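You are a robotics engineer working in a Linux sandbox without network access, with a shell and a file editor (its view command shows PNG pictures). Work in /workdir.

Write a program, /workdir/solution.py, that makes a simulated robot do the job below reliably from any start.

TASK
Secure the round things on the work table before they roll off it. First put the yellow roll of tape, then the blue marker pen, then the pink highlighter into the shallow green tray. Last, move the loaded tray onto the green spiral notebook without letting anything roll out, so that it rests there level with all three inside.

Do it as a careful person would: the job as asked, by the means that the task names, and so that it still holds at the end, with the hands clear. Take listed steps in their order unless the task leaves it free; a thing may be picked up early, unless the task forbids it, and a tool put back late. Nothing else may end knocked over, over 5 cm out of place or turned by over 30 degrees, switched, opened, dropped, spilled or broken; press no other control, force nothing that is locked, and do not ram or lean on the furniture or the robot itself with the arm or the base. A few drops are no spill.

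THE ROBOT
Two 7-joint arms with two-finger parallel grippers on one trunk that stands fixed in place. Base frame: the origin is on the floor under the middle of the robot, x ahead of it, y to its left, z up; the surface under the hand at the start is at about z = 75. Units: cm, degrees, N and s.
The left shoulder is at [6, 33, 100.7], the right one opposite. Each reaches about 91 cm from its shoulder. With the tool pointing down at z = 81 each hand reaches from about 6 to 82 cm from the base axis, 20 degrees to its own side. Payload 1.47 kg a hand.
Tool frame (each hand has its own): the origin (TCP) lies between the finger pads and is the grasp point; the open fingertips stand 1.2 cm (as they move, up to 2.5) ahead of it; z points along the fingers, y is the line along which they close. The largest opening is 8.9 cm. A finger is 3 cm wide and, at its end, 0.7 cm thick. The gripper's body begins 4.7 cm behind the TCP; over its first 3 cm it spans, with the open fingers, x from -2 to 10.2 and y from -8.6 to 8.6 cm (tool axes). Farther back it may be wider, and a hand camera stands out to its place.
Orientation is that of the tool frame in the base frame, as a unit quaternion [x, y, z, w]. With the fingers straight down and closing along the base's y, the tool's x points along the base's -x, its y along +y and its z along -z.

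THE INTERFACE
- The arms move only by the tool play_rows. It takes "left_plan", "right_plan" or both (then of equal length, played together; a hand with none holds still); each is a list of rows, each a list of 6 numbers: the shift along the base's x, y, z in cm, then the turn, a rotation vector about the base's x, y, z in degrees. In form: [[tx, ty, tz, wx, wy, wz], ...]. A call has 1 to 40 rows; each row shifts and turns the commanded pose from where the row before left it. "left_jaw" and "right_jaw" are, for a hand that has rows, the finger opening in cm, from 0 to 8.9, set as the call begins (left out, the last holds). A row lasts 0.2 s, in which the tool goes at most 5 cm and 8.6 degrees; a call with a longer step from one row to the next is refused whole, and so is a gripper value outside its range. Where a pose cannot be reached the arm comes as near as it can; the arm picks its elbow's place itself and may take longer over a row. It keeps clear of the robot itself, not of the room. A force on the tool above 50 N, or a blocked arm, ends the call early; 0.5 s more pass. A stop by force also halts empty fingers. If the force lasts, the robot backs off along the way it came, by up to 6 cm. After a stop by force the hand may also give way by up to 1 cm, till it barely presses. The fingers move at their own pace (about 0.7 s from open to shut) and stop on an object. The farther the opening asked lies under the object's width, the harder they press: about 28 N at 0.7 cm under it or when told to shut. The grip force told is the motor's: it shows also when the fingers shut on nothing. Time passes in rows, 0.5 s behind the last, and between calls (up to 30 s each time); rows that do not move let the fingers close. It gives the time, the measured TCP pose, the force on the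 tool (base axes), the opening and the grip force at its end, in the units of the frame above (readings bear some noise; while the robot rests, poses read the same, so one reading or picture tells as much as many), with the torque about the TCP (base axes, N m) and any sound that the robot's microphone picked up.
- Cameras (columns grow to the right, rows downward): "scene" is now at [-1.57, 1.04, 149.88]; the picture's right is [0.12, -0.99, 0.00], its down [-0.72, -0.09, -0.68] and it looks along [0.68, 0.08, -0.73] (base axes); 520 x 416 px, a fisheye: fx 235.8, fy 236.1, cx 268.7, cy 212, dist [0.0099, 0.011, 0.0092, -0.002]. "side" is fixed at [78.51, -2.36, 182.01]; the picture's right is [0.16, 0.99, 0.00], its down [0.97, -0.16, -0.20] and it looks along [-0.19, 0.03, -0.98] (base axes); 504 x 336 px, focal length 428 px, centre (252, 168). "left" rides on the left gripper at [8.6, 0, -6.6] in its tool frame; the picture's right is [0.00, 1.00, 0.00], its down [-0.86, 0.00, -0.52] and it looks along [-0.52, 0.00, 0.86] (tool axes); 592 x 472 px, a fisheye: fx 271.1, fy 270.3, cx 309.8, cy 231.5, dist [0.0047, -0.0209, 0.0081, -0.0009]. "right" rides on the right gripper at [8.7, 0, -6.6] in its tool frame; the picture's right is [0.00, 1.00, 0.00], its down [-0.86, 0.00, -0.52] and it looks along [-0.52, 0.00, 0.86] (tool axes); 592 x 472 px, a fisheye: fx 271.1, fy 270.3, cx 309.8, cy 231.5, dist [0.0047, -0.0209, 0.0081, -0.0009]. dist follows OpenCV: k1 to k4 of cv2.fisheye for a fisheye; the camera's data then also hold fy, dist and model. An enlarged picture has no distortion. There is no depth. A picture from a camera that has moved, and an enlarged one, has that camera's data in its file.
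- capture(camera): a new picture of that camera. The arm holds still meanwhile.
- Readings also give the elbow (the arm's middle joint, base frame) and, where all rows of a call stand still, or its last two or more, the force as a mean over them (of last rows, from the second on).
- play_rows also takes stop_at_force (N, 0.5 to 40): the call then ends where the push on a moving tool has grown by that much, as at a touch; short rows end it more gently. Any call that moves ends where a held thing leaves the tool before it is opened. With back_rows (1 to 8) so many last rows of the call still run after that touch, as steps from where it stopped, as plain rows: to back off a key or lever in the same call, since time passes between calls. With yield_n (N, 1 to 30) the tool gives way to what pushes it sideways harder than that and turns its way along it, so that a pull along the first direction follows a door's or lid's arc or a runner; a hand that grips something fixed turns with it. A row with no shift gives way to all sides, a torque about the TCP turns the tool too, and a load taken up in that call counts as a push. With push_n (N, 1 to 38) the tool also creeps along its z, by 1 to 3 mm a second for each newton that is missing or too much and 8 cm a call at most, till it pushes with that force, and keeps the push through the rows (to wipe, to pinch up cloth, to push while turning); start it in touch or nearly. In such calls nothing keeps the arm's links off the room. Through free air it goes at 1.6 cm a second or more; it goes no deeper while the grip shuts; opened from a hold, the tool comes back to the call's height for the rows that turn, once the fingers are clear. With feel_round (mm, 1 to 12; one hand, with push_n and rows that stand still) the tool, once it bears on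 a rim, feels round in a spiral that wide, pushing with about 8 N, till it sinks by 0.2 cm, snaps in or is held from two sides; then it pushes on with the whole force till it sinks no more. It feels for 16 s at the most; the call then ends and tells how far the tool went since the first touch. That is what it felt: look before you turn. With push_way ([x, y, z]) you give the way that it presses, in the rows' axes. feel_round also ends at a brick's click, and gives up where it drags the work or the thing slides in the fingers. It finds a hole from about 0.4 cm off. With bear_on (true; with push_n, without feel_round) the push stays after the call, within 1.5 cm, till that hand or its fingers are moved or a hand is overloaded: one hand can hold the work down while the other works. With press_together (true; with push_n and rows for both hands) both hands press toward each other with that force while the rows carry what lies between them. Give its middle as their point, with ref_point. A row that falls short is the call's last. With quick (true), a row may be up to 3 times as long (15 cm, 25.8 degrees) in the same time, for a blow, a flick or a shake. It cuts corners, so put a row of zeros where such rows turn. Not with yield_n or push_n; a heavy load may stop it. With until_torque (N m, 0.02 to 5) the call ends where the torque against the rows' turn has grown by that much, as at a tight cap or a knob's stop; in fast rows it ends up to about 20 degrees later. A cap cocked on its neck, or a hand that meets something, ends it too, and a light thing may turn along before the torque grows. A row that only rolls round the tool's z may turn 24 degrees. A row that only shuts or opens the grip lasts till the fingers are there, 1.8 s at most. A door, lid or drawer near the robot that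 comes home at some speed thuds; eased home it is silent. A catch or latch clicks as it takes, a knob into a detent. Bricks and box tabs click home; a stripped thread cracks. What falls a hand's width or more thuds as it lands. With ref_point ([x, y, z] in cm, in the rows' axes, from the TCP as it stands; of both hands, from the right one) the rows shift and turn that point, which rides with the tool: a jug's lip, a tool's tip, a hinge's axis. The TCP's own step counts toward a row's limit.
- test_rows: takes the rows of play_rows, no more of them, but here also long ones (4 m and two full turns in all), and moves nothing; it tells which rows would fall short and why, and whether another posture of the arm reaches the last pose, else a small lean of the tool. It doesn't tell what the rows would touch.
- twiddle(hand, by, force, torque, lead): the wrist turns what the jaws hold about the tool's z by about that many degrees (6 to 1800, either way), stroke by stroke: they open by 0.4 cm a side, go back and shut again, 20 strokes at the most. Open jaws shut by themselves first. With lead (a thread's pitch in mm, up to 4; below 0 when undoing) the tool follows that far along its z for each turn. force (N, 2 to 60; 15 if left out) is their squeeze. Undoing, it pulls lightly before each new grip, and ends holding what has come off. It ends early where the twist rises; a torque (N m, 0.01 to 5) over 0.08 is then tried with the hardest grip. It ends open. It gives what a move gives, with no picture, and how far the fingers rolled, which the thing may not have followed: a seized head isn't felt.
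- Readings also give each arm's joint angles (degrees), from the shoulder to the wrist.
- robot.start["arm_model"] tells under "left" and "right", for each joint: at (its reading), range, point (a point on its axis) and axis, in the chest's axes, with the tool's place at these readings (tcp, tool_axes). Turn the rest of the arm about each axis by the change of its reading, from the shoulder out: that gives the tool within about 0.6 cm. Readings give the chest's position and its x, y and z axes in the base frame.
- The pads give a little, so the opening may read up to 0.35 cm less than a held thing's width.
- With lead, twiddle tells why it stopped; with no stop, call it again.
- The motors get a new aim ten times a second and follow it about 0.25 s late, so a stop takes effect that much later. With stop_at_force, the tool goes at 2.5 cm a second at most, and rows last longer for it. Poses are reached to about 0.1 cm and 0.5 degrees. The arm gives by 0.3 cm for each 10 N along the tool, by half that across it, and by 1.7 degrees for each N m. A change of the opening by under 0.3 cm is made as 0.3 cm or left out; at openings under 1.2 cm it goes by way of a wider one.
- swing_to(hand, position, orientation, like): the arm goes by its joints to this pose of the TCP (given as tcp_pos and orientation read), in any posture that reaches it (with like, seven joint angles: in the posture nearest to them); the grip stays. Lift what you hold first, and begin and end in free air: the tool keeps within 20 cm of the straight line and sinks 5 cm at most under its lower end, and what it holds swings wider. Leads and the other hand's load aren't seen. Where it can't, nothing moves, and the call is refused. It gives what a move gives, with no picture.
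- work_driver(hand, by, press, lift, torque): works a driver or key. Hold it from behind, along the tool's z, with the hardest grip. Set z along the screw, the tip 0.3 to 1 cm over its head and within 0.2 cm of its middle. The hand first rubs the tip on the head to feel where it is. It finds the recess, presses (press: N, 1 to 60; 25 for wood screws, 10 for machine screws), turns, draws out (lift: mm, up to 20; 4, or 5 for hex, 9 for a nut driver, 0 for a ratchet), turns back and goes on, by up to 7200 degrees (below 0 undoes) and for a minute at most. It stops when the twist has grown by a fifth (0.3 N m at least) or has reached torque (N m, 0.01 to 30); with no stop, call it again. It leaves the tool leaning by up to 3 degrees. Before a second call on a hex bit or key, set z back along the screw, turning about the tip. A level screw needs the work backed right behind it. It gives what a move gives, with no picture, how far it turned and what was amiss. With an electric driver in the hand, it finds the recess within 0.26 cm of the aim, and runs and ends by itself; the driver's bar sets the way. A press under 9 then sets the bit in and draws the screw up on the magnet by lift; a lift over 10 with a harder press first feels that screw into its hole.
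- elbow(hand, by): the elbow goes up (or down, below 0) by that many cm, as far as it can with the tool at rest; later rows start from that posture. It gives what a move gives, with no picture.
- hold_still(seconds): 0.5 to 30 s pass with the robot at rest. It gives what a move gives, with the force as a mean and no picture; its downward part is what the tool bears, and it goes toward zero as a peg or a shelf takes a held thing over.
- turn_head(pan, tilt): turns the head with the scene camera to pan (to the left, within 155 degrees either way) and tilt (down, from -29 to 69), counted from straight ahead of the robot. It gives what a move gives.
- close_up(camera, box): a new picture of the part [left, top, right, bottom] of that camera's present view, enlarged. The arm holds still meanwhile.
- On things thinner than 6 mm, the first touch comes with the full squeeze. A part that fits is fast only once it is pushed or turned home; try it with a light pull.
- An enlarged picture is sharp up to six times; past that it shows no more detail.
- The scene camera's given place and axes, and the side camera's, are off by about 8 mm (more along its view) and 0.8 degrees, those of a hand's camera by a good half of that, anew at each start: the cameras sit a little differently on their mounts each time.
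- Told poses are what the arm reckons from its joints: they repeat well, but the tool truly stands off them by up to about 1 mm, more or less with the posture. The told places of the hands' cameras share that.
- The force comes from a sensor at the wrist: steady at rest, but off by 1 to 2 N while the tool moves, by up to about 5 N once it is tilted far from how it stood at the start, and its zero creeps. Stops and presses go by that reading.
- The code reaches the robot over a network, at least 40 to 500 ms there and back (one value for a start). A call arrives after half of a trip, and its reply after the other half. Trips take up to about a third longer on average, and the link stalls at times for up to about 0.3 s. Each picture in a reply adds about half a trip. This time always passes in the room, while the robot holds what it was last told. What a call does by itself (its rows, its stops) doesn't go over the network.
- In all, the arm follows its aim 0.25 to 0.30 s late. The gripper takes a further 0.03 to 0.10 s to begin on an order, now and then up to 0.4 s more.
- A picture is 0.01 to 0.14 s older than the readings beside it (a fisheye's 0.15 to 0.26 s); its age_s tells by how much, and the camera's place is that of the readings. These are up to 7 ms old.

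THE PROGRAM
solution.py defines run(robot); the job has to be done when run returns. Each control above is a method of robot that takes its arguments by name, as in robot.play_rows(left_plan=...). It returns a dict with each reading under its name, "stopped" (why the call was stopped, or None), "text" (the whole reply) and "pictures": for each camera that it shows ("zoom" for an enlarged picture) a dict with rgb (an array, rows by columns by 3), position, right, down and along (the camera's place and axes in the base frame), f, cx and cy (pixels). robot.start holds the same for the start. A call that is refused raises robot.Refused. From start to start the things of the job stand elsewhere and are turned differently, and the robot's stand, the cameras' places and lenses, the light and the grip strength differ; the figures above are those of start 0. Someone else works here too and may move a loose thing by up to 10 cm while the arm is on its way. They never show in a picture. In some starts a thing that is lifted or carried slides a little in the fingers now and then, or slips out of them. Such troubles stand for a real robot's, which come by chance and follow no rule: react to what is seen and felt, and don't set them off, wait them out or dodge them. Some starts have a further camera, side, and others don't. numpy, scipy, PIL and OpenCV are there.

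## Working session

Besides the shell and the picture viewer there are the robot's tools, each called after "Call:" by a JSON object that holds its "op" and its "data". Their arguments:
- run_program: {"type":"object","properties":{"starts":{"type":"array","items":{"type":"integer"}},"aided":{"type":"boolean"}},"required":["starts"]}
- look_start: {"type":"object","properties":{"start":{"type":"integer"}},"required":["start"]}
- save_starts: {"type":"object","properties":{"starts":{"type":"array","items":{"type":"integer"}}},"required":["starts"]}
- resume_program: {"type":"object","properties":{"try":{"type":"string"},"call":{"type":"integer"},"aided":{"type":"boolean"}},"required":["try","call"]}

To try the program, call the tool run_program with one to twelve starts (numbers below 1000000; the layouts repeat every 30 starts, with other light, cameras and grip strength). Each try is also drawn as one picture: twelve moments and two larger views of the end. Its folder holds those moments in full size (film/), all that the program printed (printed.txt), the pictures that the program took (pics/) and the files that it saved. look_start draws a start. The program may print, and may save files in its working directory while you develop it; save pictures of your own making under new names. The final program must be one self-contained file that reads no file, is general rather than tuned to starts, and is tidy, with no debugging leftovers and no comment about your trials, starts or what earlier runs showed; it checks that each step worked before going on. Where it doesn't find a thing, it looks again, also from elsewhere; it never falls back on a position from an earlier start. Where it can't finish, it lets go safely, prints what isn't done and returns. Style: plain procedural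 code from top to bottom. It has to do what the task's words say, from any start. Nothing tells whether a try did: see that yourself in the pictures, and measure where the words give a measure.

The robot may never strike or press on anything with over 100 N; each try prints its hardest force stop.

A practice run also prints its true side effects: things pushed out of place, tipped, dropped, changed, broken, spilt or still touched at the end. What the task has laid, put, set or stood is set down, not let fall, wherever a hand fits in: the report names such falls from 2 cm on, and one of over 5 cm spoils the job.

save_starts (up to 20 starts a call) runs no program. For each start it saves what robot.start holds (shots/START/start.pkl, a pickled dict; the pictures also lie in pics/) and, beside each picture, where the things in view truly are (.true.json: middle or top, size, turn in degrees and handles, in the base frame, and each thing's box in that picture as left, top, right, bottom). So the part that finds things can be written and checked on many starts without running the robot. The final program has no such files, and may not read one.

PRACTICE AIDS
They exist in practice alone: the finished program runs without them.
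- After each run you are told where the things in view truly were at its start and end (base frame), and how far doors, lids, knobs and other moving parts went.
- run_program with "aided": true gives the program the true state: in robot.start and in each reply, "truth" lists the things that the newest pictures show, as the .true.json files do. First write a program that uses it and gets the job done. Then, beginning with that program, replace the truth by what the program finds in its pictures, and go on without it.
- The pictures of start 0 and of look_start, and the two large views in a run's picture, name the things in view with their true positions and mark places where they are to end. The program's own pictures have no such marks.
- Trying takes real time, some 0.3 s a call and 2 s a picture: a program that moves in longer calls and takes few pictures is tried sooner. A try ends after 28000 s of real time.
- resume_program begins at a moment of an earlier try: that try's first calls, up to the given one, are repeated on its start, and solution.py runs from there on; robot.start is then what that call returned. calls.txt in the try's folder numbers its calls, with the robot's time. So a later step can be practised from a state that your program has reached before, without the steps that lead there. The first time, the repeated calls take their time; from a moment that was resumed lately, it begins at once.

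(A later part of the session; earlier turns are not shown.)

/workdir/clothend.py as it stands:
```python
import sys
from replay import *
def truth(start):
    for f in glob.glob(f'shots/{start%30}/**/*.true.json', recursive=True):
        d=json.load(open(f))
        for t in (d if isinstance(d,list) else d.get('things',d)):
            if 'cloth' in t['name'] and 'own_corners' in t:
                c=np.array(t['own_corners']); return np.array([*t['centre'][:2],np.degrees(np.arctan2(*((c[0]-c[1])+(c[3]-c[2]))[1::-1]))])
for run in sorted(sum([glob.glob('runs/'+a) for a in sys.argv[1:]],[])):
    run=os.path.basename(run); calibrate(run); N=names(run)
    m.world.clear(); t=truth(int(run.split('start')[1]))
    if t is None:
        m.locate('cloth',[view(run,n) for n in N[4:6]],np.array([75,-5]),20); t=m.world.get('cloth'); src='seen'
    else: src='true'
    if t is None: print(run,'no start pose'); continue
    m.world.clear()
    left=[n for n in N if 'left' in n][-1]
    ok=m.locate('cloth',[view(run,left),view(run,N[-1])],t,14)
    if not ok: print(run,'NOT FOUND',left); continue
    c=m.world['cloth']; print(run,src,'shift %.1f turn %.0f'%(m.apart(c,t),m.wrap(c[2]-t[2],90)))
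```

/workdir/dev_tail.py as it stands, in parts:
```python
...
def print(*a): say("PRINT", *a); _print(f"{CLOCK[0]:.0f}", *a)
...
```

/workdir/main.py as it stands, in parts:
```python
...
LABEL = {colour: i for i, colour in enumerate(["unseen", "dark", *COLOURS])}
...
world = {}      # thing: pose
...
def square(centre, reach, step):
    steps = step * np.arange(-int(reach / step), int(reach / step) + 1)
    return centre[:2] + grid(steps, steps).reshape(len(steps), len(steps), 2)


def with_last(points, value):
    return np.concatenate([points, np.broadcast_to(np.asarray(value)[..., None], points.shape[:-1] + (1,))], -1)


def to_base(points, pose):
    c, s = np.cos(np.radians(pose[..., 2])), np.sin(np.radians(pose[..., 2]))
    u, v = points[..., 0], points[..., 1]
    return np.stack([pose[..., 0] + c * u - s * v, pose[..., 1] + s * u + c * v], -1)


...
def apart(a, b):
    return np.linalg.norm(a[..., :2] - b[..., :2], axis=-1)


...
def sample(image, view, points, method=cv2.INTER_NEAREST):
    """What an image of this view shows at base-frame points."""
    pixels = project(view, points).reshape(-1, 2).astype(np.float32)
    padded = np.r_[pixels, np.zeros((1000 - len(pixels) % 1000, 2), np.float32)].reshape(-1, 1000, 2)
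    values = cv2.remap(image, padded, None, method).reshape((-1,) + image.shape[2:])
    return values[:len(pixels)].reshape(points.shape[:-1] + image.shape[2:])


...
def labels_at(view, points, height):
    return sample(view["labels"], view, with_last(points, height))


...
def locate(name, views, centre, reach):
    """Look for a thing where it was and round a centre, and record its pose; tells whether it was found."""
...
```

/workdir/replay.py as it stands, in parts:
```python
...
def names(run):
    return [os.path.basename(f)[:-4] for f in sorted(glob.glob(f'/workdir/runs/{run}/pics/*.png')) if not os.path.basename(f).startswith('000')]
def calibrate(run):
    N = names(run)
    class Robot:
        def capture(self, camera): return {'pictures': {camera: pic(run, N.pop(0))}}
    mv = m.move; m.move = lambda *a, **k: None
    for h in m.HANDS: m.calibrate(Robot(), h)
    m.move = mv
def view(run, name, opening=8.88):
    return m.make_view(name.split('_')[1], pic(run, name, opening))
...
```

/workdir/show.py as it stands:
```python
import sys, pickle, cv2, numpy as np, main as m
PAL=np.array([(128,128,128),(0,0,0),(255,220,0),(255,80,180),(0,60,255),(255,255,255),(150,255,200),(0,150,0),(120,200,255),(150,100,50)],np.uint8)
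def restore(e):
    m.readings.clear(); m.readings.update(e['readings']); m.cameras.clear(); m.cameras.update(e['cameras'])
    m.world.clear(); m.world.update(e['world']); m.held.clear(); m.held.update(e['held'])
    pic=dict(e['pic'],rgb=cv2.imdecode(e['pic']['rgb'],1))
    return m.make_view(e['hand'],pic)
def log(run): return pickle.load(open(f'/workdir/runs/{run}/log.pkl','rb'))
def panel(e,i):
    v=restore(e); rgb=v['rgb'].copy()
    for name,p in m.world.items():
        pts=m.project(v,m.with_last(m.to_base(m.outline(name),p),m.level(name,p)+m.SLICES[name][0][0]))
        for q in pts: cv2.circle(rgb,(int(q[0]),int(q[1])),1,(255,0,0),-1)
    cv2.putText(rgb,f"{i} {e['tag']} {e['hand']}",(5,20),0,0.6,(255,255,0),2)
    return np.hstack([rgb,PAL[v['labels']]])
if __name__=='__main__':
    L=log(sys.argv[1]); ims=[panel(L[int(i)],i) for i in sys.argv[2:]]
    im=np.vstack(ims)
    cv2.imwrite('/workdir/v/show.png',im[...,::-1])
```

View /workdir/v/c240.png

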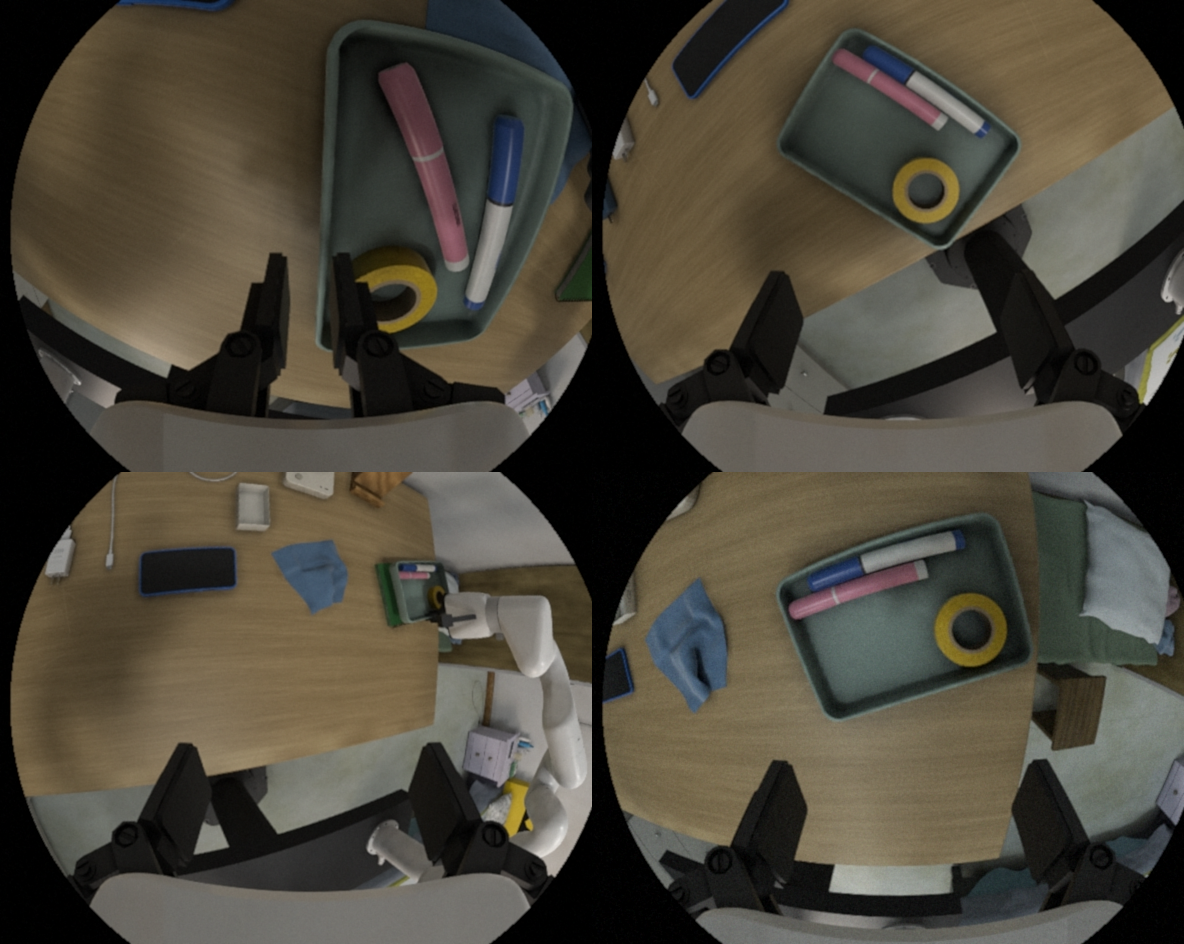

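```bash
cd /workdir && cat replay.py; sed -n 1,330p main.py
```

```text
"""Rebuild views of an unaided run from its pics folder."""
import json, glob, os, cv2, numpy as np, main as m
from scipy.spatial.transform import Rotation as R
from show import PAL
np.set_printoptions(precision=2, suppress=True, linewidth=200)
A = np.radians(31.2)
CT = np.array([[0, 1, 0], [-np.cos(A), 0, -np.sin(A)], [-np.sin(A), 0, np.cos(A)]]).T
def pic(run, name, opening=8.88):
    P = f'/workdir/runs/{run}/pics/{name}'
    p = json.load(open(P + '.json')); p = {k: np.array(v) if isinstance(v, list) else v for k, v in p.items()}
    p['rgb'] = cv2.imread(P + '.png')[..., ::-1].copy()
    hand = name.split('_')[1]
    rot = R.from_matrix(np.array([p['right'], p['down'], p['along']]).T @ CT.T)
    m.readings.update({hand + '_orientation': rot.as_quat(), hand + '_tcp_pos': p['position'] - rot.apply(m.CAMERA), hand + '_gripper_width': opening})
    return p
def names(run):
    return [os.path.basename(f)[:-4] for f in sorted(glob.glob(f'/workdir/runs/{run}/pics/*.png')) if not os.path.basename(f).startswith('000')]
def calibrate(run):
    N = names(run)
    class Robot:
        def capture(self, camera): return {'pictures': {camera: pic(run, N.pop(0))}}
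    mv = m.move; m.move = lambda *a, **k: None
    for h in m.HANDS: m.calibrate(Robot(), h)
    m.move = mv
def view(run, name, opening=8.88):
    return m.make_view(name.split('_')[1], pic(run, name, opening))
def panel(v, tag=''):
    rgb = v['rgb'].copy(); lab = PAL[v['labels']].copy()
    for name, p in m.world.items():
        for q in m.project(v, m.with_last(m.to_base(m.outline(name), p), m.level(name, p) + m.SLICES[name][0][0])):
            for im in (rgb, lab): cv2.circle(im, (int(q[0]), int(q[1])), 1, (255, 0, 0), -1)
    cv2.putText(rgb, tag, (5, 20), 0, 0.6, (255, 255, 0), 2)
    return np.hstack([rgb, lab])[..., ::-1]
"""Put the tape, the marker and the highlighter into the tray, then set the tray on the notebook.

Things are found by colour and outline in the hand cameras' pictures, and looked at again before every touch.
A thing's pose is (x, y, yaw). A hand's pose is (x, y, z, yaw, tilt, roll): at (yaw, 0, 0) the fingers point down
and the camera stands toward yaw; tilt swings the fingers toward the camera's side. Units: cm, degrees, N.
"""
import itertools

import cv2
import numpy as np
from scipy.optimize import minimize
from scipy.spatial import KDTree
from scipy.spatial.transform import Rotation

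HANDS = ("left", "right")
SIDE = {"left": 1, "right": -1}
OTHER = {"left": "right", "right": "left"}
ITEMS = ("tape", "marker", "highlighter")

# Heights, and outlines as (half length, half width, corner radius).
TABLE = 75.0
TRAY_FLOOR, TRAY_RIM, TRAY_WALL, NOTEBOOK_TOP = 0.5, 2.5, 0.4, 1.3
SHAPE = {"tape": (3.1, 3.1, 3.1), "marker": (6.75, 0.92, 0.4), "highlighter": (6.1, 0.85, 0.4),
         "tray": (10.0, 7.0, 1.3), "notebook": (10.5, 7.6, 0.2), "cloth": (7.25, 7.25, 0.1)}
TRAY_INSIDE = (9.6, 6.6, 0.9)
# The turn after which a thing looks the same again.
SYMMETRY = {"tape": 1, "marker": 360, "highlighter": 180, "tray": 180, "notebook": 180, "cloth": 90}
# The slices (height, inset) that make up a thing's silhouette, the middle one first.
SLICES = {"tape": [(0.95, 0), (0.1, 0), (1.85, 0)], "marker": [(0.9, 0), (0.26, 0.26), (1.54, 0.26)],
          "highlighter": [(0.85, 0), (0.25, 0.25), (1.45, 0.25)], "tray": [(1.5, 0), (0.6, 0), (2.45, 0)],
          "notebook": [(1.3, 0)], "cloth": [(0.1, 0)]}
# A packing in the tray's frame that leaves room for the fingers, also at the middle of both long walls.
SLOTS = {"tape": (5.3, -2.5, 0), "marker": (-0.1, 3.2, 9), "highlighter": (-3.0, -2.0, 29)}

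# Colours as (log red/green, log blue/green), measured against the gripper's white housing.
COLOURS = {"yellow": (0.17, -1.0), "pink": (0.42, 0.13), "blue": (-0.3, 0.48), "white": (0.0, -0.01),
           "mint": (-0.14, -0.05), "green": (-0.52, -0.48), "sky": (-0.2, 0.2), "wood": (0.1, -0.31)}
LABEL = {colour: i for i, colour in enumerate(["unseen", "dark", *COLOURS])}
PAINT = {"tape": "yellow", "marker": "blue", "highlighter": "pink", "tray": "mint", "notebook": "green",
         "cloth": "sky"}
# The stretches along a pen that are white: the marker's barrel, and either end of the highlighter.
WHITE_PARTS = {"marker": [(-6.0, 1.9)], "highlighter": [(-7.0, -5.0), (5.0, 7.0)]}
# How far the seen edge of a thing may lie off its outline.
SLACK = {"tape": 0.15, "marker": 0.15, "highlighter": 0.15, "tray": 0.35, "notebook": 0.35, "cloth": 0.6}

CAMERA = np.array([8.65, 0, -6.65])
# Balls (x, y, z, radius) in the tool frame that stand in for the hand and the wrist.
HAND_BALLS = np.array([(0, 0, -2, 3), (0, 3, -6.5, 3.2), (0, -3, -6.5, 3.2), (7, 0, -7.5, 3.5),
                       (0, 0, -12, 5), (0, 0, -18, 5), (0, 0, -24, 6)])
# The space over the back of the table that is left to the desk lamp's head, as its lowest and highest corner.
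LAMP_SPACE = np.array([(75.5, -19, 98), (120, 11, 130)])
# Places to survey the table from: x, distance to the hand's own side, z, tilt.
OUTLOOKS = ((59, 25, 118, 13), (48, 42, 112, 18), (62, 19, 108, 22))
WIDE_OPEN, PIN_OPENING = 8.9, 2.5
TIP_GAP = 0.3
CARRY = 3.8
FINGERS_DOWN = Rotation.from_quat([1, 0, 0, 0])
UP = np.array([0, 0, 1.0, 0, 0, 0])

readings = {}   # the robot's latest readings
cameras = {}    # hand: calibration of its camera
world = {}      # thing: pose
held = {}       # what is being carried, and how
bumps = []      # spots where the fingers ran into something
fallen = set()  # things that were not put down as planned


class Trouble(Exception):
    """A step did not go as planned."""


# ---------------------------------------------------------------- geometry on the table

def wrap(angle, period=360):
    return (angle + period / 2) % period - period / 2


def grid(*axes):
    return np.stack(np.meshgrid(*axes, indexing="ij"), -1).reshape(-1, len(axes)).astype(float)


def square(centre, reach, step):
    steps = step * np.arange(-int(reach / step), int(reach / step) + 1)
    return centre[:2] + grid(steps, steps).reshape(len(steps), len(steps), 2)


def with_last(points, value):
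    return np.concatenate([points, np.broadcast_to(np.asarray(value)[..., None], points.shape[:-1] + (1,))], -1)


def to_base(points, pose):
    c, s = np.cos(np.radians(pose[..., 2])), np.sin(np.radians(pose[..., 2]))
    u, v = points[..., 0], points[..., 1]
    return np.stack([pose[..., 0] + c * u - s * v, pose[..., 1] + s * u + c * v], -1)


def to_local(points, pose):
    c, s = np.cos(np.radians(pose[..., 2])), np.sin(np.radians(pose[..., 2]))
    x, y = points[..., 0] - pose[..., 0], points[..., 1] - pose[..., 1]
    return np.stack([c * x + s * y, c * y - s * x], -1)


def compose(frame, local):
    return with_last(to_base(local, frame), frame[..., 2] + local[..., 2])


def relative(pose, frame):
    return with_last(to_local(pose, frame), pose[..., 2] - frame[..., 2])


def apart(a, b):
    return np.linalg.norm(a[..., :2] - b[..., :2], axis=-1)


def distance(points, pose, shape):
    """Signed distance of points from an outline, below zero inside it."""
    q = np.abs(to_local(points, pose)) - [shape[0] - shape[2], shape[1] - shape[2]]
    return np.linalg.norm(np.maximum(q, 0), axis=-1) + np.minimum(q.max(-1), 0) - shape[2]


def outline(name):
    a, b, _ = SHAPE[name]
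    if name == "tape":
        angles = np.linspace(0, 2 * np.pi, 20, endpoint=False)
        return a * np.c_[np.cos(angles), np.sin(angles)]
    return np.r_[grid(np.linspace(-a, a, 11), [-b, b]), grid([-a, a], np.arange(1.5 - b, b - 1, 1.5))]


def finger_outline(opening):
    return grid([-1.5, 0, 1.5], [-opening / 2 - 0.7, -opening / 2, opening / 2, opening / 2 + 0.7])


def gap(name, pose, other):
    """The least distance from a thing at this pose (or these poses) to another thing."""
    return distance(to_base(outline(name), pose[..., None, :]), world[other], SHAPE[other]).min(-1)


def in_tray(name, pose=None):
    points = to_base(outline(name), world[name] if pose is None else pose)
    return distance(points, world["tray"], TRAY_INSIDE).max() < 0.8


def stowed(name):
    """Whether an item lies on the tray's floor, and neither across the rim nor on an earlier item."""
    axis = to_base(grid(np.linspace(-5.5, 5.5, 23), [0]), world[name])
    return in_tray(name) and all(distance(axis, world[other], SHAPE[other]).min() > 0
                                 for other in ITEMS[:ITEMS.index(name)])


def on_notebook():
    return apart(world["tray"], world["notebook"]) < 2.2


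def on_cloth():
    return "cloth" in world and gap("cloth", world["cloth"], "tray") < 0.5 and level("tray", world["tray"]) == TABLE


def level(name, pose):
    """The height at which a thing lies if it is at this pose."""
    if held.get("name") == name:
        return hand_pose(held["hand"])[2] - held["drop"]
    if name in ITEMS and "tray" in world and gap(name, pose, "tray") < -0.5:
        return level("tray", world["tray"]) + (TRAY_FLOOR if in_tray(name, pose) else 1.5)
    if name not in ("notebook", "cloth") and "notebook" in world:
        if distance(pose, world["notebook"], SHAPE["notebook"]) < 0:
            return TABLE + NOTEBOOK_TOP
        if gap(name, pose, "notebook") < -1:
            return TABLE + NOTEBOOK_TOP / 2
    return TABLE


def set_pose(name, pose):
    """Record a thing's pose; what lies in the tray goes along with it."""
    if name == "tray" and name in world:
        for item in ITEMS:
            if item in world and item != held.get("name") and in_tray(item):
                world[item] = compose(pose, relative(world[item], world["tray"]))
    world[name] = pose


# ---------------------------------------------------------------- the arms

def shoulder(hand):
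    return np.array([6, 33 * SIDE[hand], 100.7])


def nearest_hand(name):
    return min(HANDS, key=lambda hand: apart(world[name], shoulder(hand)))


def bearing(hand, point):
    way = point[..., :2] - shoulder(hand)[:2]
    return np.degrees(np.arctan2(way[..., 1], way[..., 0]))


def unwind(hand, pose):
    """The same pose with its yaw counted from the arm's own direction, which keeps the wrist from winding up."""
    pose = np.array(pose, float)
    pose[..., 3] = bearing(hand, pose) + wrap(pose[..., 3] - bearing(hand, pose))
    return pose


def orientation(pose):
    return Rotation.from_euler("ZXY", pose[..., [3, 5, 4]] * [1, 1, -1], degrees=True) * FINGERS_DOWN


def hand_pose(hand):
    turn = Rotation.from_quat(readings[hand + "_orientation"]) * FINGERS_DOWN
    yaw, roll, pitch = turn.as_euler("ZXY", degrees=True)
    return unwind(hand, [*readings[hand + "_tcp_pos"], yaw, -pitch, roll])


def tip_ahead(opening):
    return np.interp(opening, [0, 1.8, 3, 4.5, 6, 7.2, 8.9], [2.42, 2.49, 2.46, 2.35, 2.1, 1.8, 1.25])


def tip_spot(hand):
    """Where the fingertips are over the table, as (x, y, yaw)."""
    pose = hand_pose(hand)
    tips = pose[:3] + orientation(pose).apply([0, 0, tip_ahead(readings[hand + "_gripper_width"])])
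    return np.array([tips[0], tips[1], pose[3]])


def tool_poses(spots, height, tilt, roll, opening):
    """Hand poses with the fingertips at these spots and their lowest corner at this height."""
    poses = np.zeros(spots.shape[:-1] + (6,))
    poses[..., [0, 1, 3]] = spots
    poses[..., 2] = height + 1.5 * np.sin(np.radians(abs(tilt))) + (opening / 2 + 0.7) * np.sin(np.radians(abs(roll)))
    poses[..., 4:] = tilt, roll
    poses[..., :3] -= orientation(poses).apply([0, 0, tip_ahead(opening)])
    return poses


def wrist(hand, pose):
    """Where the wrist is: behind the hand, and set off toward the shoulder."""
    axis = orientation(pose).apply([0, 0, 1])
    behind = pose[..., :3] - 24.7 * axis
    way = shoulder(hand) - behind
    across = way - (way * axis).sum(-1, keepdims=True) * axis
    return behind + 7.6 * across / np.linalg.norm(across, axis=-1, keepdims=True)


def stretch(hand, pose):
    """The distance from shoulder to wrist that a pose needs; the straight arm gives 64.9."""
    return np.linalg.norm(wrist(hand, pose) - shoulder(hand), axis=-1)


def hand_balls(poses):
    return poses[..., None, :3] + HAND_BALLS[:, :3] @ np.swapaxes(orientation(poses).as_matrix(), -1, -2)


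def intrusion(poses):
    """How deep the hand reaches into the lamp's space."""
    balls = hand_balls(poses)
    outside_by = np.maximum(LAMP_SPACE[0] - balls, balls - LAMP_SPACE[1]).max(-1)
    return np.maximum(HAND_BALLS[:, 3] - outside_by, 0).max(-1)


def strain(hand, pose):
    """How awkward it is to work at a pose and lift from it; infinite out of reach."""
    reach = stretch(hand, pose + CARRY * UP)
    twist = np.abs(wrap(pose[..., 3] - bearing(hand, pose)))
    cost = 0.15 * np.maximum(reach - 60, 0) + 0.2 * (twist / 90) ** 2 + np.abs(pose[..., 4:]) @ [0.012, 0.03]
    return np.where((reach < 64) & (twist < 150), cost + 0.4 * intrusion(pose + CARRY * UP), np.inf)


def drawn_back(hand, pose):
    """A pose drawn back to the hand's own side till it is in reach and, if it is high up, clear of the lamp."""
    pose, home = np.array(pose, float), np.array([6, 55 * SIDE[hand]])
    while (stretch(hand, pose) > 63 or (pose[2] > TABLE + 10 and intrusion(pose) > 0)) and apart(pose, home) > 20:
        pose[:2] += 0.5 * (home - pose[:2]) / apart(pose, home)
    return pose


def arm_balls(hand, poses):
    """The centres and radii of balls that stand in for a hand and its forearm."""
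    start = wrist(hand, poses)[..., None, :]
    forearm = start + np.array([[0], [0.13], [0.26], [0.4]]) * (shoulder(hand) + [0, 0, 15] - start)
    return np.concatenate([hand_balls(poses), forearm], -2), np.r_[HAND_BALLS[:, 3], [5.5] * 4]


def room_between(balls, other_balls):
    """The clearance between one arm in each of its poses and the other arm in all of its poses."""
    spans = np.linalg.norm(balls[0][:, None, :, None] - other_balls[0][:, None], axis=-1)
    return (spans - balls[1][:, None] - other_balls[1]).min((1, 2, 3))


def rows_between(start, goal, parts, pivot=(0, 0, 0)):
    """Rows that carry the pivot (in the tool frame) along a straight line."""
    poses = start + parts[:, None] * (goal - start)
    turns = orientation(poses)
    arms = turns.apply(pivot)
    places = poses[:, :3] + arms[0] + parts[:, None] * (arms[-1] - arms[0]) - arms
    return np.c_[np.diff(places, axis=0), (turns[1:] * turns[:-1].inv()).as_rotvec(degrees=True)]


def note(reply):
    readings.update({key: value for key, value in reply.items() if key.startswith(HANDS)})
    return reply


def play(robot, hand, rows, jaw=None, **options):
    """Play rows; tells why they were stopped, if they were."""
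    if jaw is not None:
        options[hand + "_jaw"] = float(jaw)
    for first in range(0, len(rows), 40):
        reply = note(robot.play_rows(**{hand + "_plan": rows[first:first + 40].tolist()}, **options))
        if reply["stopped"]:
            return reply["stopped"]
    return None


def slipped():
    return bool(held) and readings[held["hand"] + "_gripper_width"] < held["least_width"]


def move(robot, hand, goal, jaw=None, step=4.0, turn=7.5, pivot=(0, 0, 0)):
    """Go straight to a pose, easing in and out, with at most this step and turn in a row."""
    start, goal = hand_pose(hand), unwind(hand, goal)
    if jaw is None and np.abs(goal - start).max() < 0.05:
        return
    fine = rows_between(start, goal, np.linspace(0, 1, 21), pivot)
    count = 3 + int(20 * (np.linalg.norm(fine.reshape(-1, 2, 3), axis=2) / [step, turn]).max())
    pace = np.minimum(np.minimum(np.arange(1, count + 1), np.arange(count, 0, -1)), 3)
    stopped = play(robot, hand, rows_between(start, goal, np.r_[0, np.cumsum(pace)] / pace.sum(), pivot), jaw)
    if slipped():
        raise Trouble(f"the {held['name']} slipped out of the fingers")
    miss = hand_pose(hand) - goal
    if stopped or np.linalg.norm(miss[:3]) > 1 or np.abs(wrap(miss[3:])).max() > 4:
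        raise Trouble(f"the {hand} hand did not get where it should ({stopped or 'out of reach'})")
```

```bash
cd /workdir && sed -n 900,1155p main.py
```

```text
    fallen.discard(name)
    if not np.isfinite(grip_options(name)[2].min()):
        if gap(name, world[name], "tray") > -1:
            make_room(robot, name)
        elif not stowed(name):
            raise Trouble(f"there is no room for the fingers round the {name}")
        return
    places, floor = tray_places(name, np.zeros(3)), level("tray", world["tray"]) + TRAY_FLOOR
    plans = item_plans(name, HANDS, np.empty((0, 2)), places, floor)
    if not plans:
        pass_item(robot, name)
        return
    hand = plans[0][1]
    tilt = take_item(robot, hand, name, places, floor)
    pose = carry_item(robot, tray_places(name, held["offset"]), floor, tilt)
    for _ in range(3):
        check_load(look(robot, hand))
        seen_from, pose = pose, carry_item(robot, tray_places(name, held["offset"]), floor, tilt)
        if np.abs(pose - seen_from) @ [1, 1, 0, 0.1, 0, 0.1] < 3:
            break
    set_down(robot, pose)


# ---------------------------------------------------------------- the tray onto the notebook

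def tray_plans(hand, points, goals, goal_costs, floor):
    """Ways to take the tray to one of the goals: (cost, grip, tilt, opening, pose to take it, pose to put it)."""
    grips, openings, costs = grip_options("tray", points)
    plans = []
    for tilt in (-10, 0, 10, 20, 30, 40):
        picks = unwind(hand, grip_pose("tray", grips, tilt))
        taking = costs + strain(hand, picks)
        for i in np.flatnonzero(np.isfinite(taking)):
            poses = unwind(hand, tool_poses(compose(goals, grips[i]), floor + TRAY_FLOOR + TIP_GAP, tilt, 0, TRAY_WALL))
            total = taking[i] + goal_costs + strain(hand, poses) + 0.001 * np.abs(poses[:, 3] - picks[i, 3])
            if np.isfinite(total.min()):
                plans.append((total.min(), grips[i], tilt, openings[i], picks[i], poses[total.argmin()]))
    return sorted(plans, key=lambda plan: plan[0])


def take_tray(robot, hand, plans):
    """Lift the tray by the first plan that the arm can follow; gives the pose that puts it down."""
    for _, grip, tilt, opening, pick, place in plans[:40]:
        if reachable(robot, hand, [pick + CARRY * UP, pick, pick + 3.3 * UP, place + 3 * UP, place]):
            take(robot, hand, "tray", grip, tilt, opening)
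            return place
    raise Trouble(f"the {hand} hand cannot reach the tray")


def carry_tray(robot, pose, step):
    """Carry the tray with its middle on a straight line."""
    hand = held["hand"]
    centre = np.r_[compose(tip_spot(hand), held["offset"])[:2], hand_pose(hand)[2]]
    pivot = orientation(hand_pose(hand)).inv().apply(centre - hand_pose(hand)[:3])
    move(robot, hand, pose, step=step, turn=4, pivot=pivot)
    set_pose("tray", compose(tip_spot(hand), held["offset"]))


def notebook_goals():
    """Poses for the tray on the notebook, with costs that favour the square and central one."""
    local = grid([-1, 0, 1], [-1, 0, 1], np.arange(0, 360, 15))
    return compose(world["notebook"], local), 1.5 * apart(local, np.zeros(2)) + 0.1 * np.abs(wrap(local[:, 2], 180))


def move_tray(robot):
    floor = TABLE + NOTEBOOK_TOP
    if gap("tray", world["tray"], "notebook") > 0:
        look_over(robot, "right", "notebook")
    view = look_over(robot, "right", "tray")
    points = obstacles([view], world["tray"], 13, 0.25, ["tray"])
    place = take_tray(robot, "right", tray_plans("right", points, *notebook_goals(), floor))
    for _ in range(3):
        carry_tray(robot, place + 2.2 * UP, 1.6)
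        travel(robot, "left", np.array([56, world["notebook"][1] + 50, 112, 0, 20, -30]))
        measured = world["notebook"]
        locate("notebook", [look(robot, "left")], measured, 14)
        if apart(world["notebook"], measured) < 2.5:
            world["notebook"] = measured
            set_down(robot, place)
            return
        goals, costs = notebook_goals()
        spots = compose(goals, relative(np.zeros(3), held["offset"]))
        poses = unwind("right", tool_poses(spots, floor + TRAY_FLOOR + TIP_GAP, place[4], 0, TRAY_WALL))
        costs = costs + strain("right", poses) + 0.002 * np.abs(poses[:, 3] - place[3])
        if not np.isfinite(costs.min()):
            break
        place = poses[costs.argmin()]
        park(robot, "left")
    raise Trouble("the notebook has moved away")


def surroundings(views):
    """The points round the tray where other things lie."""
    points = obstacles(views, world["tray"], 36, 1.0, ["tray"])
    return points[distance(points, world["tray"], SHAPE["tray"]) > 2]


def clear_goals(views, name, room):
    """Poses for the tray on the bare table that leave a thing this much room, with their costs."""
    lengths, angles = grid(np.arange(2, 26), np.arange(0, 360, 9)).T
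    shifts = lengths[:, None] * np.c_[np.cos(np.radians(angles)), np.sin(np.radians(angles))]
    goals = world["tray"] + with_last(shifts, 0)
    crowded = np.maximum(1.5 - distance(surroundings(views), goals[:, None], SHAPE["tray"]), 0).sum(1)
    clear = distance(to_base(outline(name), world[name]), goals[:, None], SHAPE["tray"]).min(1)
    astride = np.maximum(1.5 - gap("tray", goals, "notebook"), 0)
    return goals, 0.2 * crowded + 2 * astride + 1.5 * np.maximum(room - clear, 0) + 0.1 * lengths


def make_room(robot, name):
    """Shift the tray a little, away from an item that lies too close to its wall to be gripped."""
    views, hand = survey(robot), nearest_hand("tray")
    points = obstacles([look_over(robot, hand, "tray")], world["tray"], 13, 0.25, ["tray"])
    place = take_tray(robot, hand, tray_plans(hand, points, *clear_goals(views, name, 2.5), TABLE))
    carry_tray(robot, place + 3 * UP, 0.8)
    set_down(robot, place)
    survey(robot)


def pin_options(hand, views):
    """The best poses in which fingertips hold the cloth down, clear of the lifted tray and the rest, with costs."""
    centres = to_base(grid(np.arange(-6, 7), np.arange(-6, 7)), world["cloth"])
    spots = np.concatenate([with_last(centres, bearing(hand, centres) + twist) for twist in (-30, 0, 30)])
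    fingers = to_base(finger_outline(PIN_OPENING), spots[:, None])
    costs = np.maximum(distance(fingers, world["cloth"], SHAPE["cloth"]).max(1) + 1, 0)
    costs += 0.2 * np.maximum(6 - apart(spots[:, None], surroundings(views)), 0).sum(1)
    costs += sum(4 * (apart(spots, bump) < 2) for bump in bumps)
    costs[distance(fingers, world["tray"], SHAPE["tray"]).min(1) < 1.2] = np.inf
    poses = np.concatenate([tool_poses(spots, TABLE, tilt, 0, PIN_OPENING) for tilt in (0, 10, 20, 30, 40)])
    balls = hand_balls(poses)
    room = np.hypot(np.maximum(distance(balls, world["tray"], SHAPE["tray"]), 0),
                    np.maximum(balls[..., 2] - TABLE - TRAY_RIM - 3.3, 0)) - HAND_BALLS[:, 3]
    costs = np.tile(costs, 5) + strain(hand, poses) + 2 * np.maximum(1 - room.min(1), 0)
    costs += 0.15 * apart(poses, world["cloth"])
    best = costs.argsort()[:300]
    return poses[best], costs[best]


def skew(pin, shift):
    """The cost of a pull that would swing the cloth round the pin, instead of stretching it straight."""
    edge = to_base(outline("cloth"), world["cloth"])
    line = edge[distance(edge, world["tray"], SHAPE["tray"]).argmin()] - pin[..., :2]
    angle = np.arctan2(shift[..., 1], shift[..., 0]) - np.arctan2(line[..., 1], line[..., 0])
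    return 0.04 * np.maximum(np.abs(wrap(np.degrees(angle))) - 12, 0)


def drawing_plans(taker, views, points):
    """Pairs of a pose that pins the cloth and a plan that draws the tray off it: (cost, taker, pose, plan)."""
    pins, pin_costs = pin_options(OTHER[taker], views)
    goals, costs = clear_goals(views, "cloth", 7)
    shifts = goals - world["tray"]
    costs += skew(pins[0], shifts) + 0.15 * np.maximum(2 - SIDE[taker] * shifts[:, 1], 0)  # away from the other arm
    pin_balls, pairs = arm_balls(OTHER[taker], pins), []
    for plan in tray_plans(taker, points, goals, costs, TABLE)[:100]:
        pick, place = plan[-2:]
        path = np.array([pick, pick + CARRY * UP, (pick + place) / 2 + 3 * UP, place + 3 * UP])
        room = room_between(pin_balls, arm_balls(taker, path))
        closeness = np.where(room > 0, 0.2 * np.maximum(6 - room, 0) + np.maximum(3 - room, 0), np.inf)
        total = plan[0] + pin_costs + closeness + skew(pins, place - pick)
        if np.isfinite(total.min()):
            pairs.append((total.min(), taker, pins[total.argmin()], plan))
    return pairs


def pin_cloth(robot, pairs):
    """Hold the cloth down; gives the other hand, and its plans for the tray that keep clear of this one."""
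    for _, taker, pin, _ in pairs[:20]:
        holder = OTHER[taker]
        park(robot, taker)
        if reachable(robot, holder, [pin + CARRY * UP, pin]):
            move(robot, holder, pin + CARRY * UP, jaw=PIN_OPENING)
            if lower(robot, holder, pin[2]) > 1:
                bumps.append(tip_spot(holder))
                raise Trouble("the fingers met something above the cloth")
            play(robot, holder, np.zeros((6, 6)), push_n=28, push_way=[0, 0, -1], bear_on=True)
            return taker, [pair[3] for pair in pairs if pair[1] == taker]
    raise Trouble("the cloth is out of reach")


def free_tray(robot):
    """Draw the tray off the cloth, which would cling to it, while the cloth is held; tells whether that was done."""
    views = survey(robot)
    view = look_over(robot, "right", "tray")
    if not on_cloth():
        return False
    for name in ITEMS:
        track(name, view)
    points = obstacles([view], world["tray"], 13, 0.25, ["tray"])
    pairs = sorted((pair for hand in HANDS for pair in drawing_plans(hand, views, points)), key=lambda pair: pair[0])
    if not pairs:
        return False
    taker, plans = pin_cloth(robot, pairs)
    place = take_tray(robot, taker, plans)
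    onward = np.r_[(place - held["home"])[:2] / apart(place, held["home"]), 0, 0, 0, 0]
    for extra in (0, 2, 4):
        carry_tray(robot, place + extra * onward + 3 * UP, 0.8)
        pull = note(robot.hold_still(seconds=0.5))[taker + "_force"]
        if np.hypot(*pull[:2]) < 3:
            held["home"] = place
            play(robot, OTHER[taker], np.tile(1.3 * UP, (4, 1)))
            carry_tray(robot, place + 3 * UP, 0.8)
            set_down(robot, place)
            park(robot, taker)
            return True
    raise Trouble("the cloth does not come off the tray")


# ---------------------------------------------------------------- the job

def steps_left():
    if not all(name in world for name in ("tray", "notebook", *ITEMS)):
        return [*ITEMS, "tray"]
    return [name for name in ITEMS if name in fallen or not stowed(name)] + ([] if on_notebook() else ["tray"])


def run(robot):
    for record in (readings, cameras, world, held, bumps, fallen):
        record.clear()
    note(robot.start)
    lost, done, mishaps = True, False, 0
    for _ in range(30):
        try:
            if len(cameras) < len(HANDS):
                for hand in HANDS:
                    swing(robot, hand, outlook(hand))
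                for hand in HANDS:
                    calibrate(robot, hand)
            if lost:
                let_go(robot)
                survey(robot)
                lost = False
            inspect_tray(robot)
            steps = steps_left()
            done = not steps
            if done:
                break
            if steps[0] in ITEMS:
                put_item(robot, steps[0])
            elif not (on_cloth() and free_tray(robot)):
                move_tray(robot)
        except (Trouble, robot.Refused) as trouble:
            print(f"Looking again: {trouble}.")
            lost, mishaps = True, mishaps + 1
            if mishaps > 12:
                break
    try:
        let_go(robot)
        for hand in sorted(HANDS, key=lambda hand: SIDE[hand] * hand_pose(hand)[1]):
            park(robot, hand)
    except (Trouble, robot.Refused) as trouble:
        print(f"The hands are not parked: {trouble}.")
    if done:
        print("Done: the tray rests on the notebook with the tape, the marker and the highlighter in it.")
    else:
        undone = [f"the {name} into the tray" if name in ITEMS else "the tray onto the notebook"
                  for name in steps_left()]
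        print("Not done:", ", ".join(undone) or "the last check of the result")
```

```bash
cd /workdir && grep -n "^def " main.py | sed -n 35,75p; sed -n '/^def make_view/,/^def locate/p' main.py
```

```text
275:def arm_balls(hand, poses):
282:def room_between(balls, other_balls):
288:def rows_between(start, goal, parts, pivot=(0, 0, 0)):
297:def note(reply):
302:def play(robot, hand, rows, jaw=None, **options):
313:def slipped():
317:def move(robot, hand, goal, jaw=None, step=4.0, turn=7.5, pivot=(0, 0, 0)):
333:def reachable(robot, hand, poses):
345:def set_jaw(robot, hand, opening):
350:def lower(robot, hand, z):
357:def rise(robot, hand):
370:def swing(robot, hand, pose):
377:def travel(robot, hand, pose):
388:def outlook(hand, number=0):
393:def park(robot, hand):
399:def project(view, points):
408:def sample(image, view, points, method=cv2.INTER_NEAREST):
416:def from_tool(hand, points):
420:def smoothed(picture):
424:def tint(rgb):
428:def mount_error(hand, pictures):
447:def calibrate(robot, hand):
462:def make_view(hand, picture):
485:def look(robot, hand):
489:def labels_at(view, points, height):
493:def on_white_part(name, points, pose):
498:def votes(name, labels, points, pose):
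516:def search(name, view, centre, reach):
541:def outside(name, rays, pose):
546:def sight_lines(name, view, pose, step, band):
556:def fit(name, view, pose):
574:def support(name, view, pose, slack):
586:def locate(name, views, centre, reach):
605:def track(name, view):
613:def survey(robot):
629:def look_over(robot, hand, name):
648:def inspect_tray(robot):
662:def obstacles(views, centre, reach, step, ignored):
681:def crowding(name, spots, opening, points):
696:def grip_width(name):
700:def grip_pose(name, grip, tilt):
def make_view(hand, picture):
    """A picture with its camera's true place and a colour label for every pixel."""
    camera, rgb = cameras[hand], smoothed(picture)
    view = dict(picture, position=picture["position"] + from_tool(hand, camera["error"]) - readings[hand + "_tcp_pos"])
    tints = tint(rgb) - camera["white"]
    shaded_wood = 0.65 * camera["wood"]
    palette = np.array([*dict(COLOURS, wood=camera["wood"]).values(), shaded_wood], np.float32)
    nearest = np.linalg.norm(tints[:, :, None] - palette, axis=-1).argmin(-1)
    labels = np.minimum(nearest + LABEL["dark"] + 1, LABEL["wood"]).astype(np.uint8)
    light = rgb.max(2) / np.median(rgb[100:280, 130:490].max(2))
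    labels[(light < 0.15) | ((light < 0.33) & (np.linalg.norm(tints, axis=2) < 0.1))] = LABEL["dark"]
    rows, columns = np.indices(labels.shape)
    labels[(np.hypot(columns - view["cx"], rows - view["cy"]) > 290) | (rows > len(labels) - 65)] = LABEL["unseen"]
    opening = readings[hand + "_gripper_width"]
    for side, part in itertools.product((-1, 1), (((-0.1, 0.9), (1.7, 1.6), (4, 1.8)), ((3.5, 2.4), (6.5, 5.5)))):
        corners = [(x, side * (opening / 2 + out), tip_ahead(opening) - back)
                   for back, thickness in part for x in (-1.6, 1.6) for out in (0, thickness)]
        hull = cv2.convexHull(project(view, from_tool(hand, np.array(corners))).round().astype(np.int32))
        cv2.fillConvexPoly(labels, hull, LABEL["unseen"])
    view["labels"] = labels
    return view


def look(robot, hand):
    return make_view(hand, note(robot.capture(camera=hand))["pictures"][hand])


def labels_at(view, points, height):
    return sample(view["labels"], view, with_last(points, height))


def on_white_part(name, points, pose):
    along = to_local(points, pose)[..., 0]
    return np.any([(along > first) & (along < last) for first, last in WHITE_PARTS[name]], 0)


def votes(name, labels, points, pose):
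    """For each label: above 0 if it speaks for the thing, below 0 if against, 0 if it may be hiding it."""
    table = np.full(len(LABEL), -1.0)
    hiding = ["white"] if name in ITEMS else ["yellow", "pink", "blue", "white", "mint"]
    table[[LABEL[colour] for colour in ["unseen", "dark", *hiding]]] = 0
    table[LABEL[PAINT[name]]] = 1
    weights = table[labels]
    if name in WHITE_PARTS:
        pale = on_white_part(name, points, pose)
        weights = np.where(labels == LABEL["white"], np.where(pale, 0.2, -0.2), weights)
        if name == "marker":
            weights[labels == LABEL["sky"]] = 0.2
            weights[pale & np.isin(labels, [LABEL["blue"], LABEL["dark"]])] = -0.5
        else:
            weights[labels == LABEL["dark"]] = -0.2
    return weights


def search(name, view, centre, reach):
    """The pose near a centre at which a thing's pattern fits a view best, roughly."""
    step, shape = 0.4, SHAPE[name]
    band = max(1.0, 0.35 * shape[1])
    size = np.hypot(*shape[:2]) + band + 0.8
    cells, pattern = square(centre, reach + size, step), square(np.zeros(2), size, step)
    labels = labels_at(view, cells, TABLE + 0.5 + SLICES[name][0][0])
    best_score, best = -np.inf, None
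    for yaw in np.arange(0, SYMMETRY[name], 7.5):
        turned = np.array([0, 0, yaw])
        edge = distance(pattern, turned, shape)
        inner, outer = (edge < 0) & (edge > -band), (edge > 0.4) & (edge < band + 0.4)
        parts = [(PAINT[name], inner)]
        if name == "marker":
            barrel = on_white_part(name, pattern, turned)
            parts = [("blue", inner & ~barrel), ("white", inner & barrel)]
        score = np.prod([np.maximum(cv2.filter2D((labels == LABEL[colour]).astype(np.float32), -1,
                                                 part / part.sum() - 0.8 * outer / outer.sum(),
                                                 borderType=cv2.BORDER_CONSTANT), 0) for colour, part in parts], 0)
        score[np.abs(cells - centre[:2]).max(-1) > reach] = -1
        if score.max() > best_score:
            best_score, best = score.max(), np.r_[cells.reshape(-1, 2)[score.argmax()], yaw]
    return best


def outside(name, rays, pose):
    """How far each sight line passes outside a thing's silhouette."""
    return (distance(rays, pose, SHAPE[name]) + np.array(SLICES[name])[:, 1:]).min(0)


def sight_lines(name, view, pose, step, band):
    """The sight lines near a thing's silhouette, as the points where they cut its slices, and their votes."""
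    eye, slices = view["position"], level(name, pose) + np.array(SLICES[name])[:, 0]
    cells = grid(*[np.arange(-half - 3.5, half + 3.5, step) for half in SHAPE[name][:2]])
    cells = to_base(cells, pose + [0, 0, 3])
    rays = eye[:2] + ((eye[2] - slices) / (eye[2] - slices[0]))[:, None, None] * (cells - eye[:2])
    near = np.abs(outside(name, rays, pose)) < band
    return rays[:, near], votes(name, labels_at(view, cells[near], slices[0]), cells[near], pose)


def fit(name, view, pose):
    """Refine a pose on the thing's silhouette, leaving out stretches where its colour runs on into the background."""
    scale = np.array([1, 1, 0 if name == "tape" else 57.3 / SHAPE[name][0]])
    for blur in (0.35, 0.2, 0.12):
        band = 0.5 + 3 * blur
        rays, weights = sight_lines(name, view, pose, blur, band)
        weights *= KDTree(rays[0, weights < 0]).query(rays[0])[0] < band + 0.5

        def misfit(change):
            edge = outside(name, rays, pose + scale * change)
            return np.mean(weights * np.tanh(edge / blur)) + 0.004 * change @ change

        simplex = np.r_[np.zeros((1, 3)), 2 * blur * np.eye(3)]
        pose = pose + scale * minimize(misfit, np.zeros(3), method="Nelder-Mead",
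                                       options={"initial_simplex": simplex, "xatol": 0.02, "fatol": 1e-4}).x
    return pose


def support(name, view, pose, slack):
    """The shares of a thing's outline that a view confirms and that it contradicts."""
    rays, weights = sight_lines(name, view, pose, 0.15, slack + 0.65)
    edge = outside(name, rays, pose)
    inner, outer = weights[edge < -slack], weights[edge > slack]
    right = min(np.mean(inner > 0), np.mean(outer < 0))
    if name in WHITE_PARTS and np.mean(inner == 1) < 0.08:
        right = 0
    # The bed beside the table has the tray's colour, so that colour outside its outline proves nothing.
    return right, max(np.mean(inner < 0), 0 if name == "tray" else np.mean(outer == 1))


def locate(name, views, centre, reach):
```

```bash
cd /workdir && cat > clothmask.py <<'EOF'
import sys
from replay import *
from clothend_lib import truth
out=[]
for run in sorted(sum([glob.glob('runs/'+a) for a in sys.argv[1:]],[])):
    run=os.path.basename(run); calibrate(run); N=names(run)
    m.world.clear(); t=truth(int(run.split('start')[1]))
    if t is None:
        m.locate('cloth',[view(run,n) for n in N[4:6]],np.array([75,-5]),20); t=m.world.get('cloth')
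    if t is None: continue
    left=[n for n in N if 'left' in n][-1]
    v=view(run,left)
    cells=m.square(t,14,0.1)
    lab=m.labels_at(v,cells,75.1)
    mask=((lab==m.LABEL['sky'])|(lab==m.LABEL['blue'])).astype(np.uint8)
    mask=cv2.morphologyEx(mask,cv2.MORPH_OPEN,np.ones((11,11)))
    n,cc,st,_=cv2.connectedComponentsWithStats(mask)
    if n<2: print(run,'none'); continue
    k=1+st[1:,4].argmax(); pts=cells[cc==k]
    print(run,'area %.0f%% centroid shift %.1f'%(len(pts)*0.01/14.5**2*100, m.apart(pts.mean(0),t)))
    im=np.stack([m.sample(v['rgb'][...,c].copy(),v,m.with_last(cells,75.1)) for c in range(3)],-1).astype(np.uint8).copy()
    cs=m.to_base(np.array([[1,1],[1,-1],[-1,-1],[-1,1]])*7.25,t)
    px=((cs-cells[0,0])/0.1)[:,::-1].round().astype(np.int32)
    cv2.polylines(im,[px],True,(255,0,0),1)
    im=im[::-1,::-1].copy(); cv2.putText(im,run,(3,15),0,0.5,(255,255,0),1); out.append(im[...,::-1])
while len(out)%4: out.append(np.zeros_like(out[0]))
cv2.imwrite('v/cloths.png',np.vstack([np.hstack(out[i:i+4]) for i in range(0,len(out),4)]))
EOF
sed -n 2,8p clothend.py | sed '1s/.*/from replay import */' > clothend_lib.py; python3 clothmask.py '038_*'
```

```text
038_start240 area 77% centroid shift 0.8
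038_start242 area 95% centroid shift 1.1
038_start245 area 97% centroid shift 0.5
038_start248 area 93% centroid shift 0.5
038_start249 area 95% centroid shift 0.5
038_start250 area 101% centroid shift 0.3
038_start252 area 89% centroid shift 0.7
038_start254 area 94% centroid shift 0.5
038_start256 area 90% centroid shift 0.8
038_start258 area 95% centroid shift 0.4
038_start262 area 90% centroid shift 0.9
038_start267 area 102% centroid shift 0.4
```

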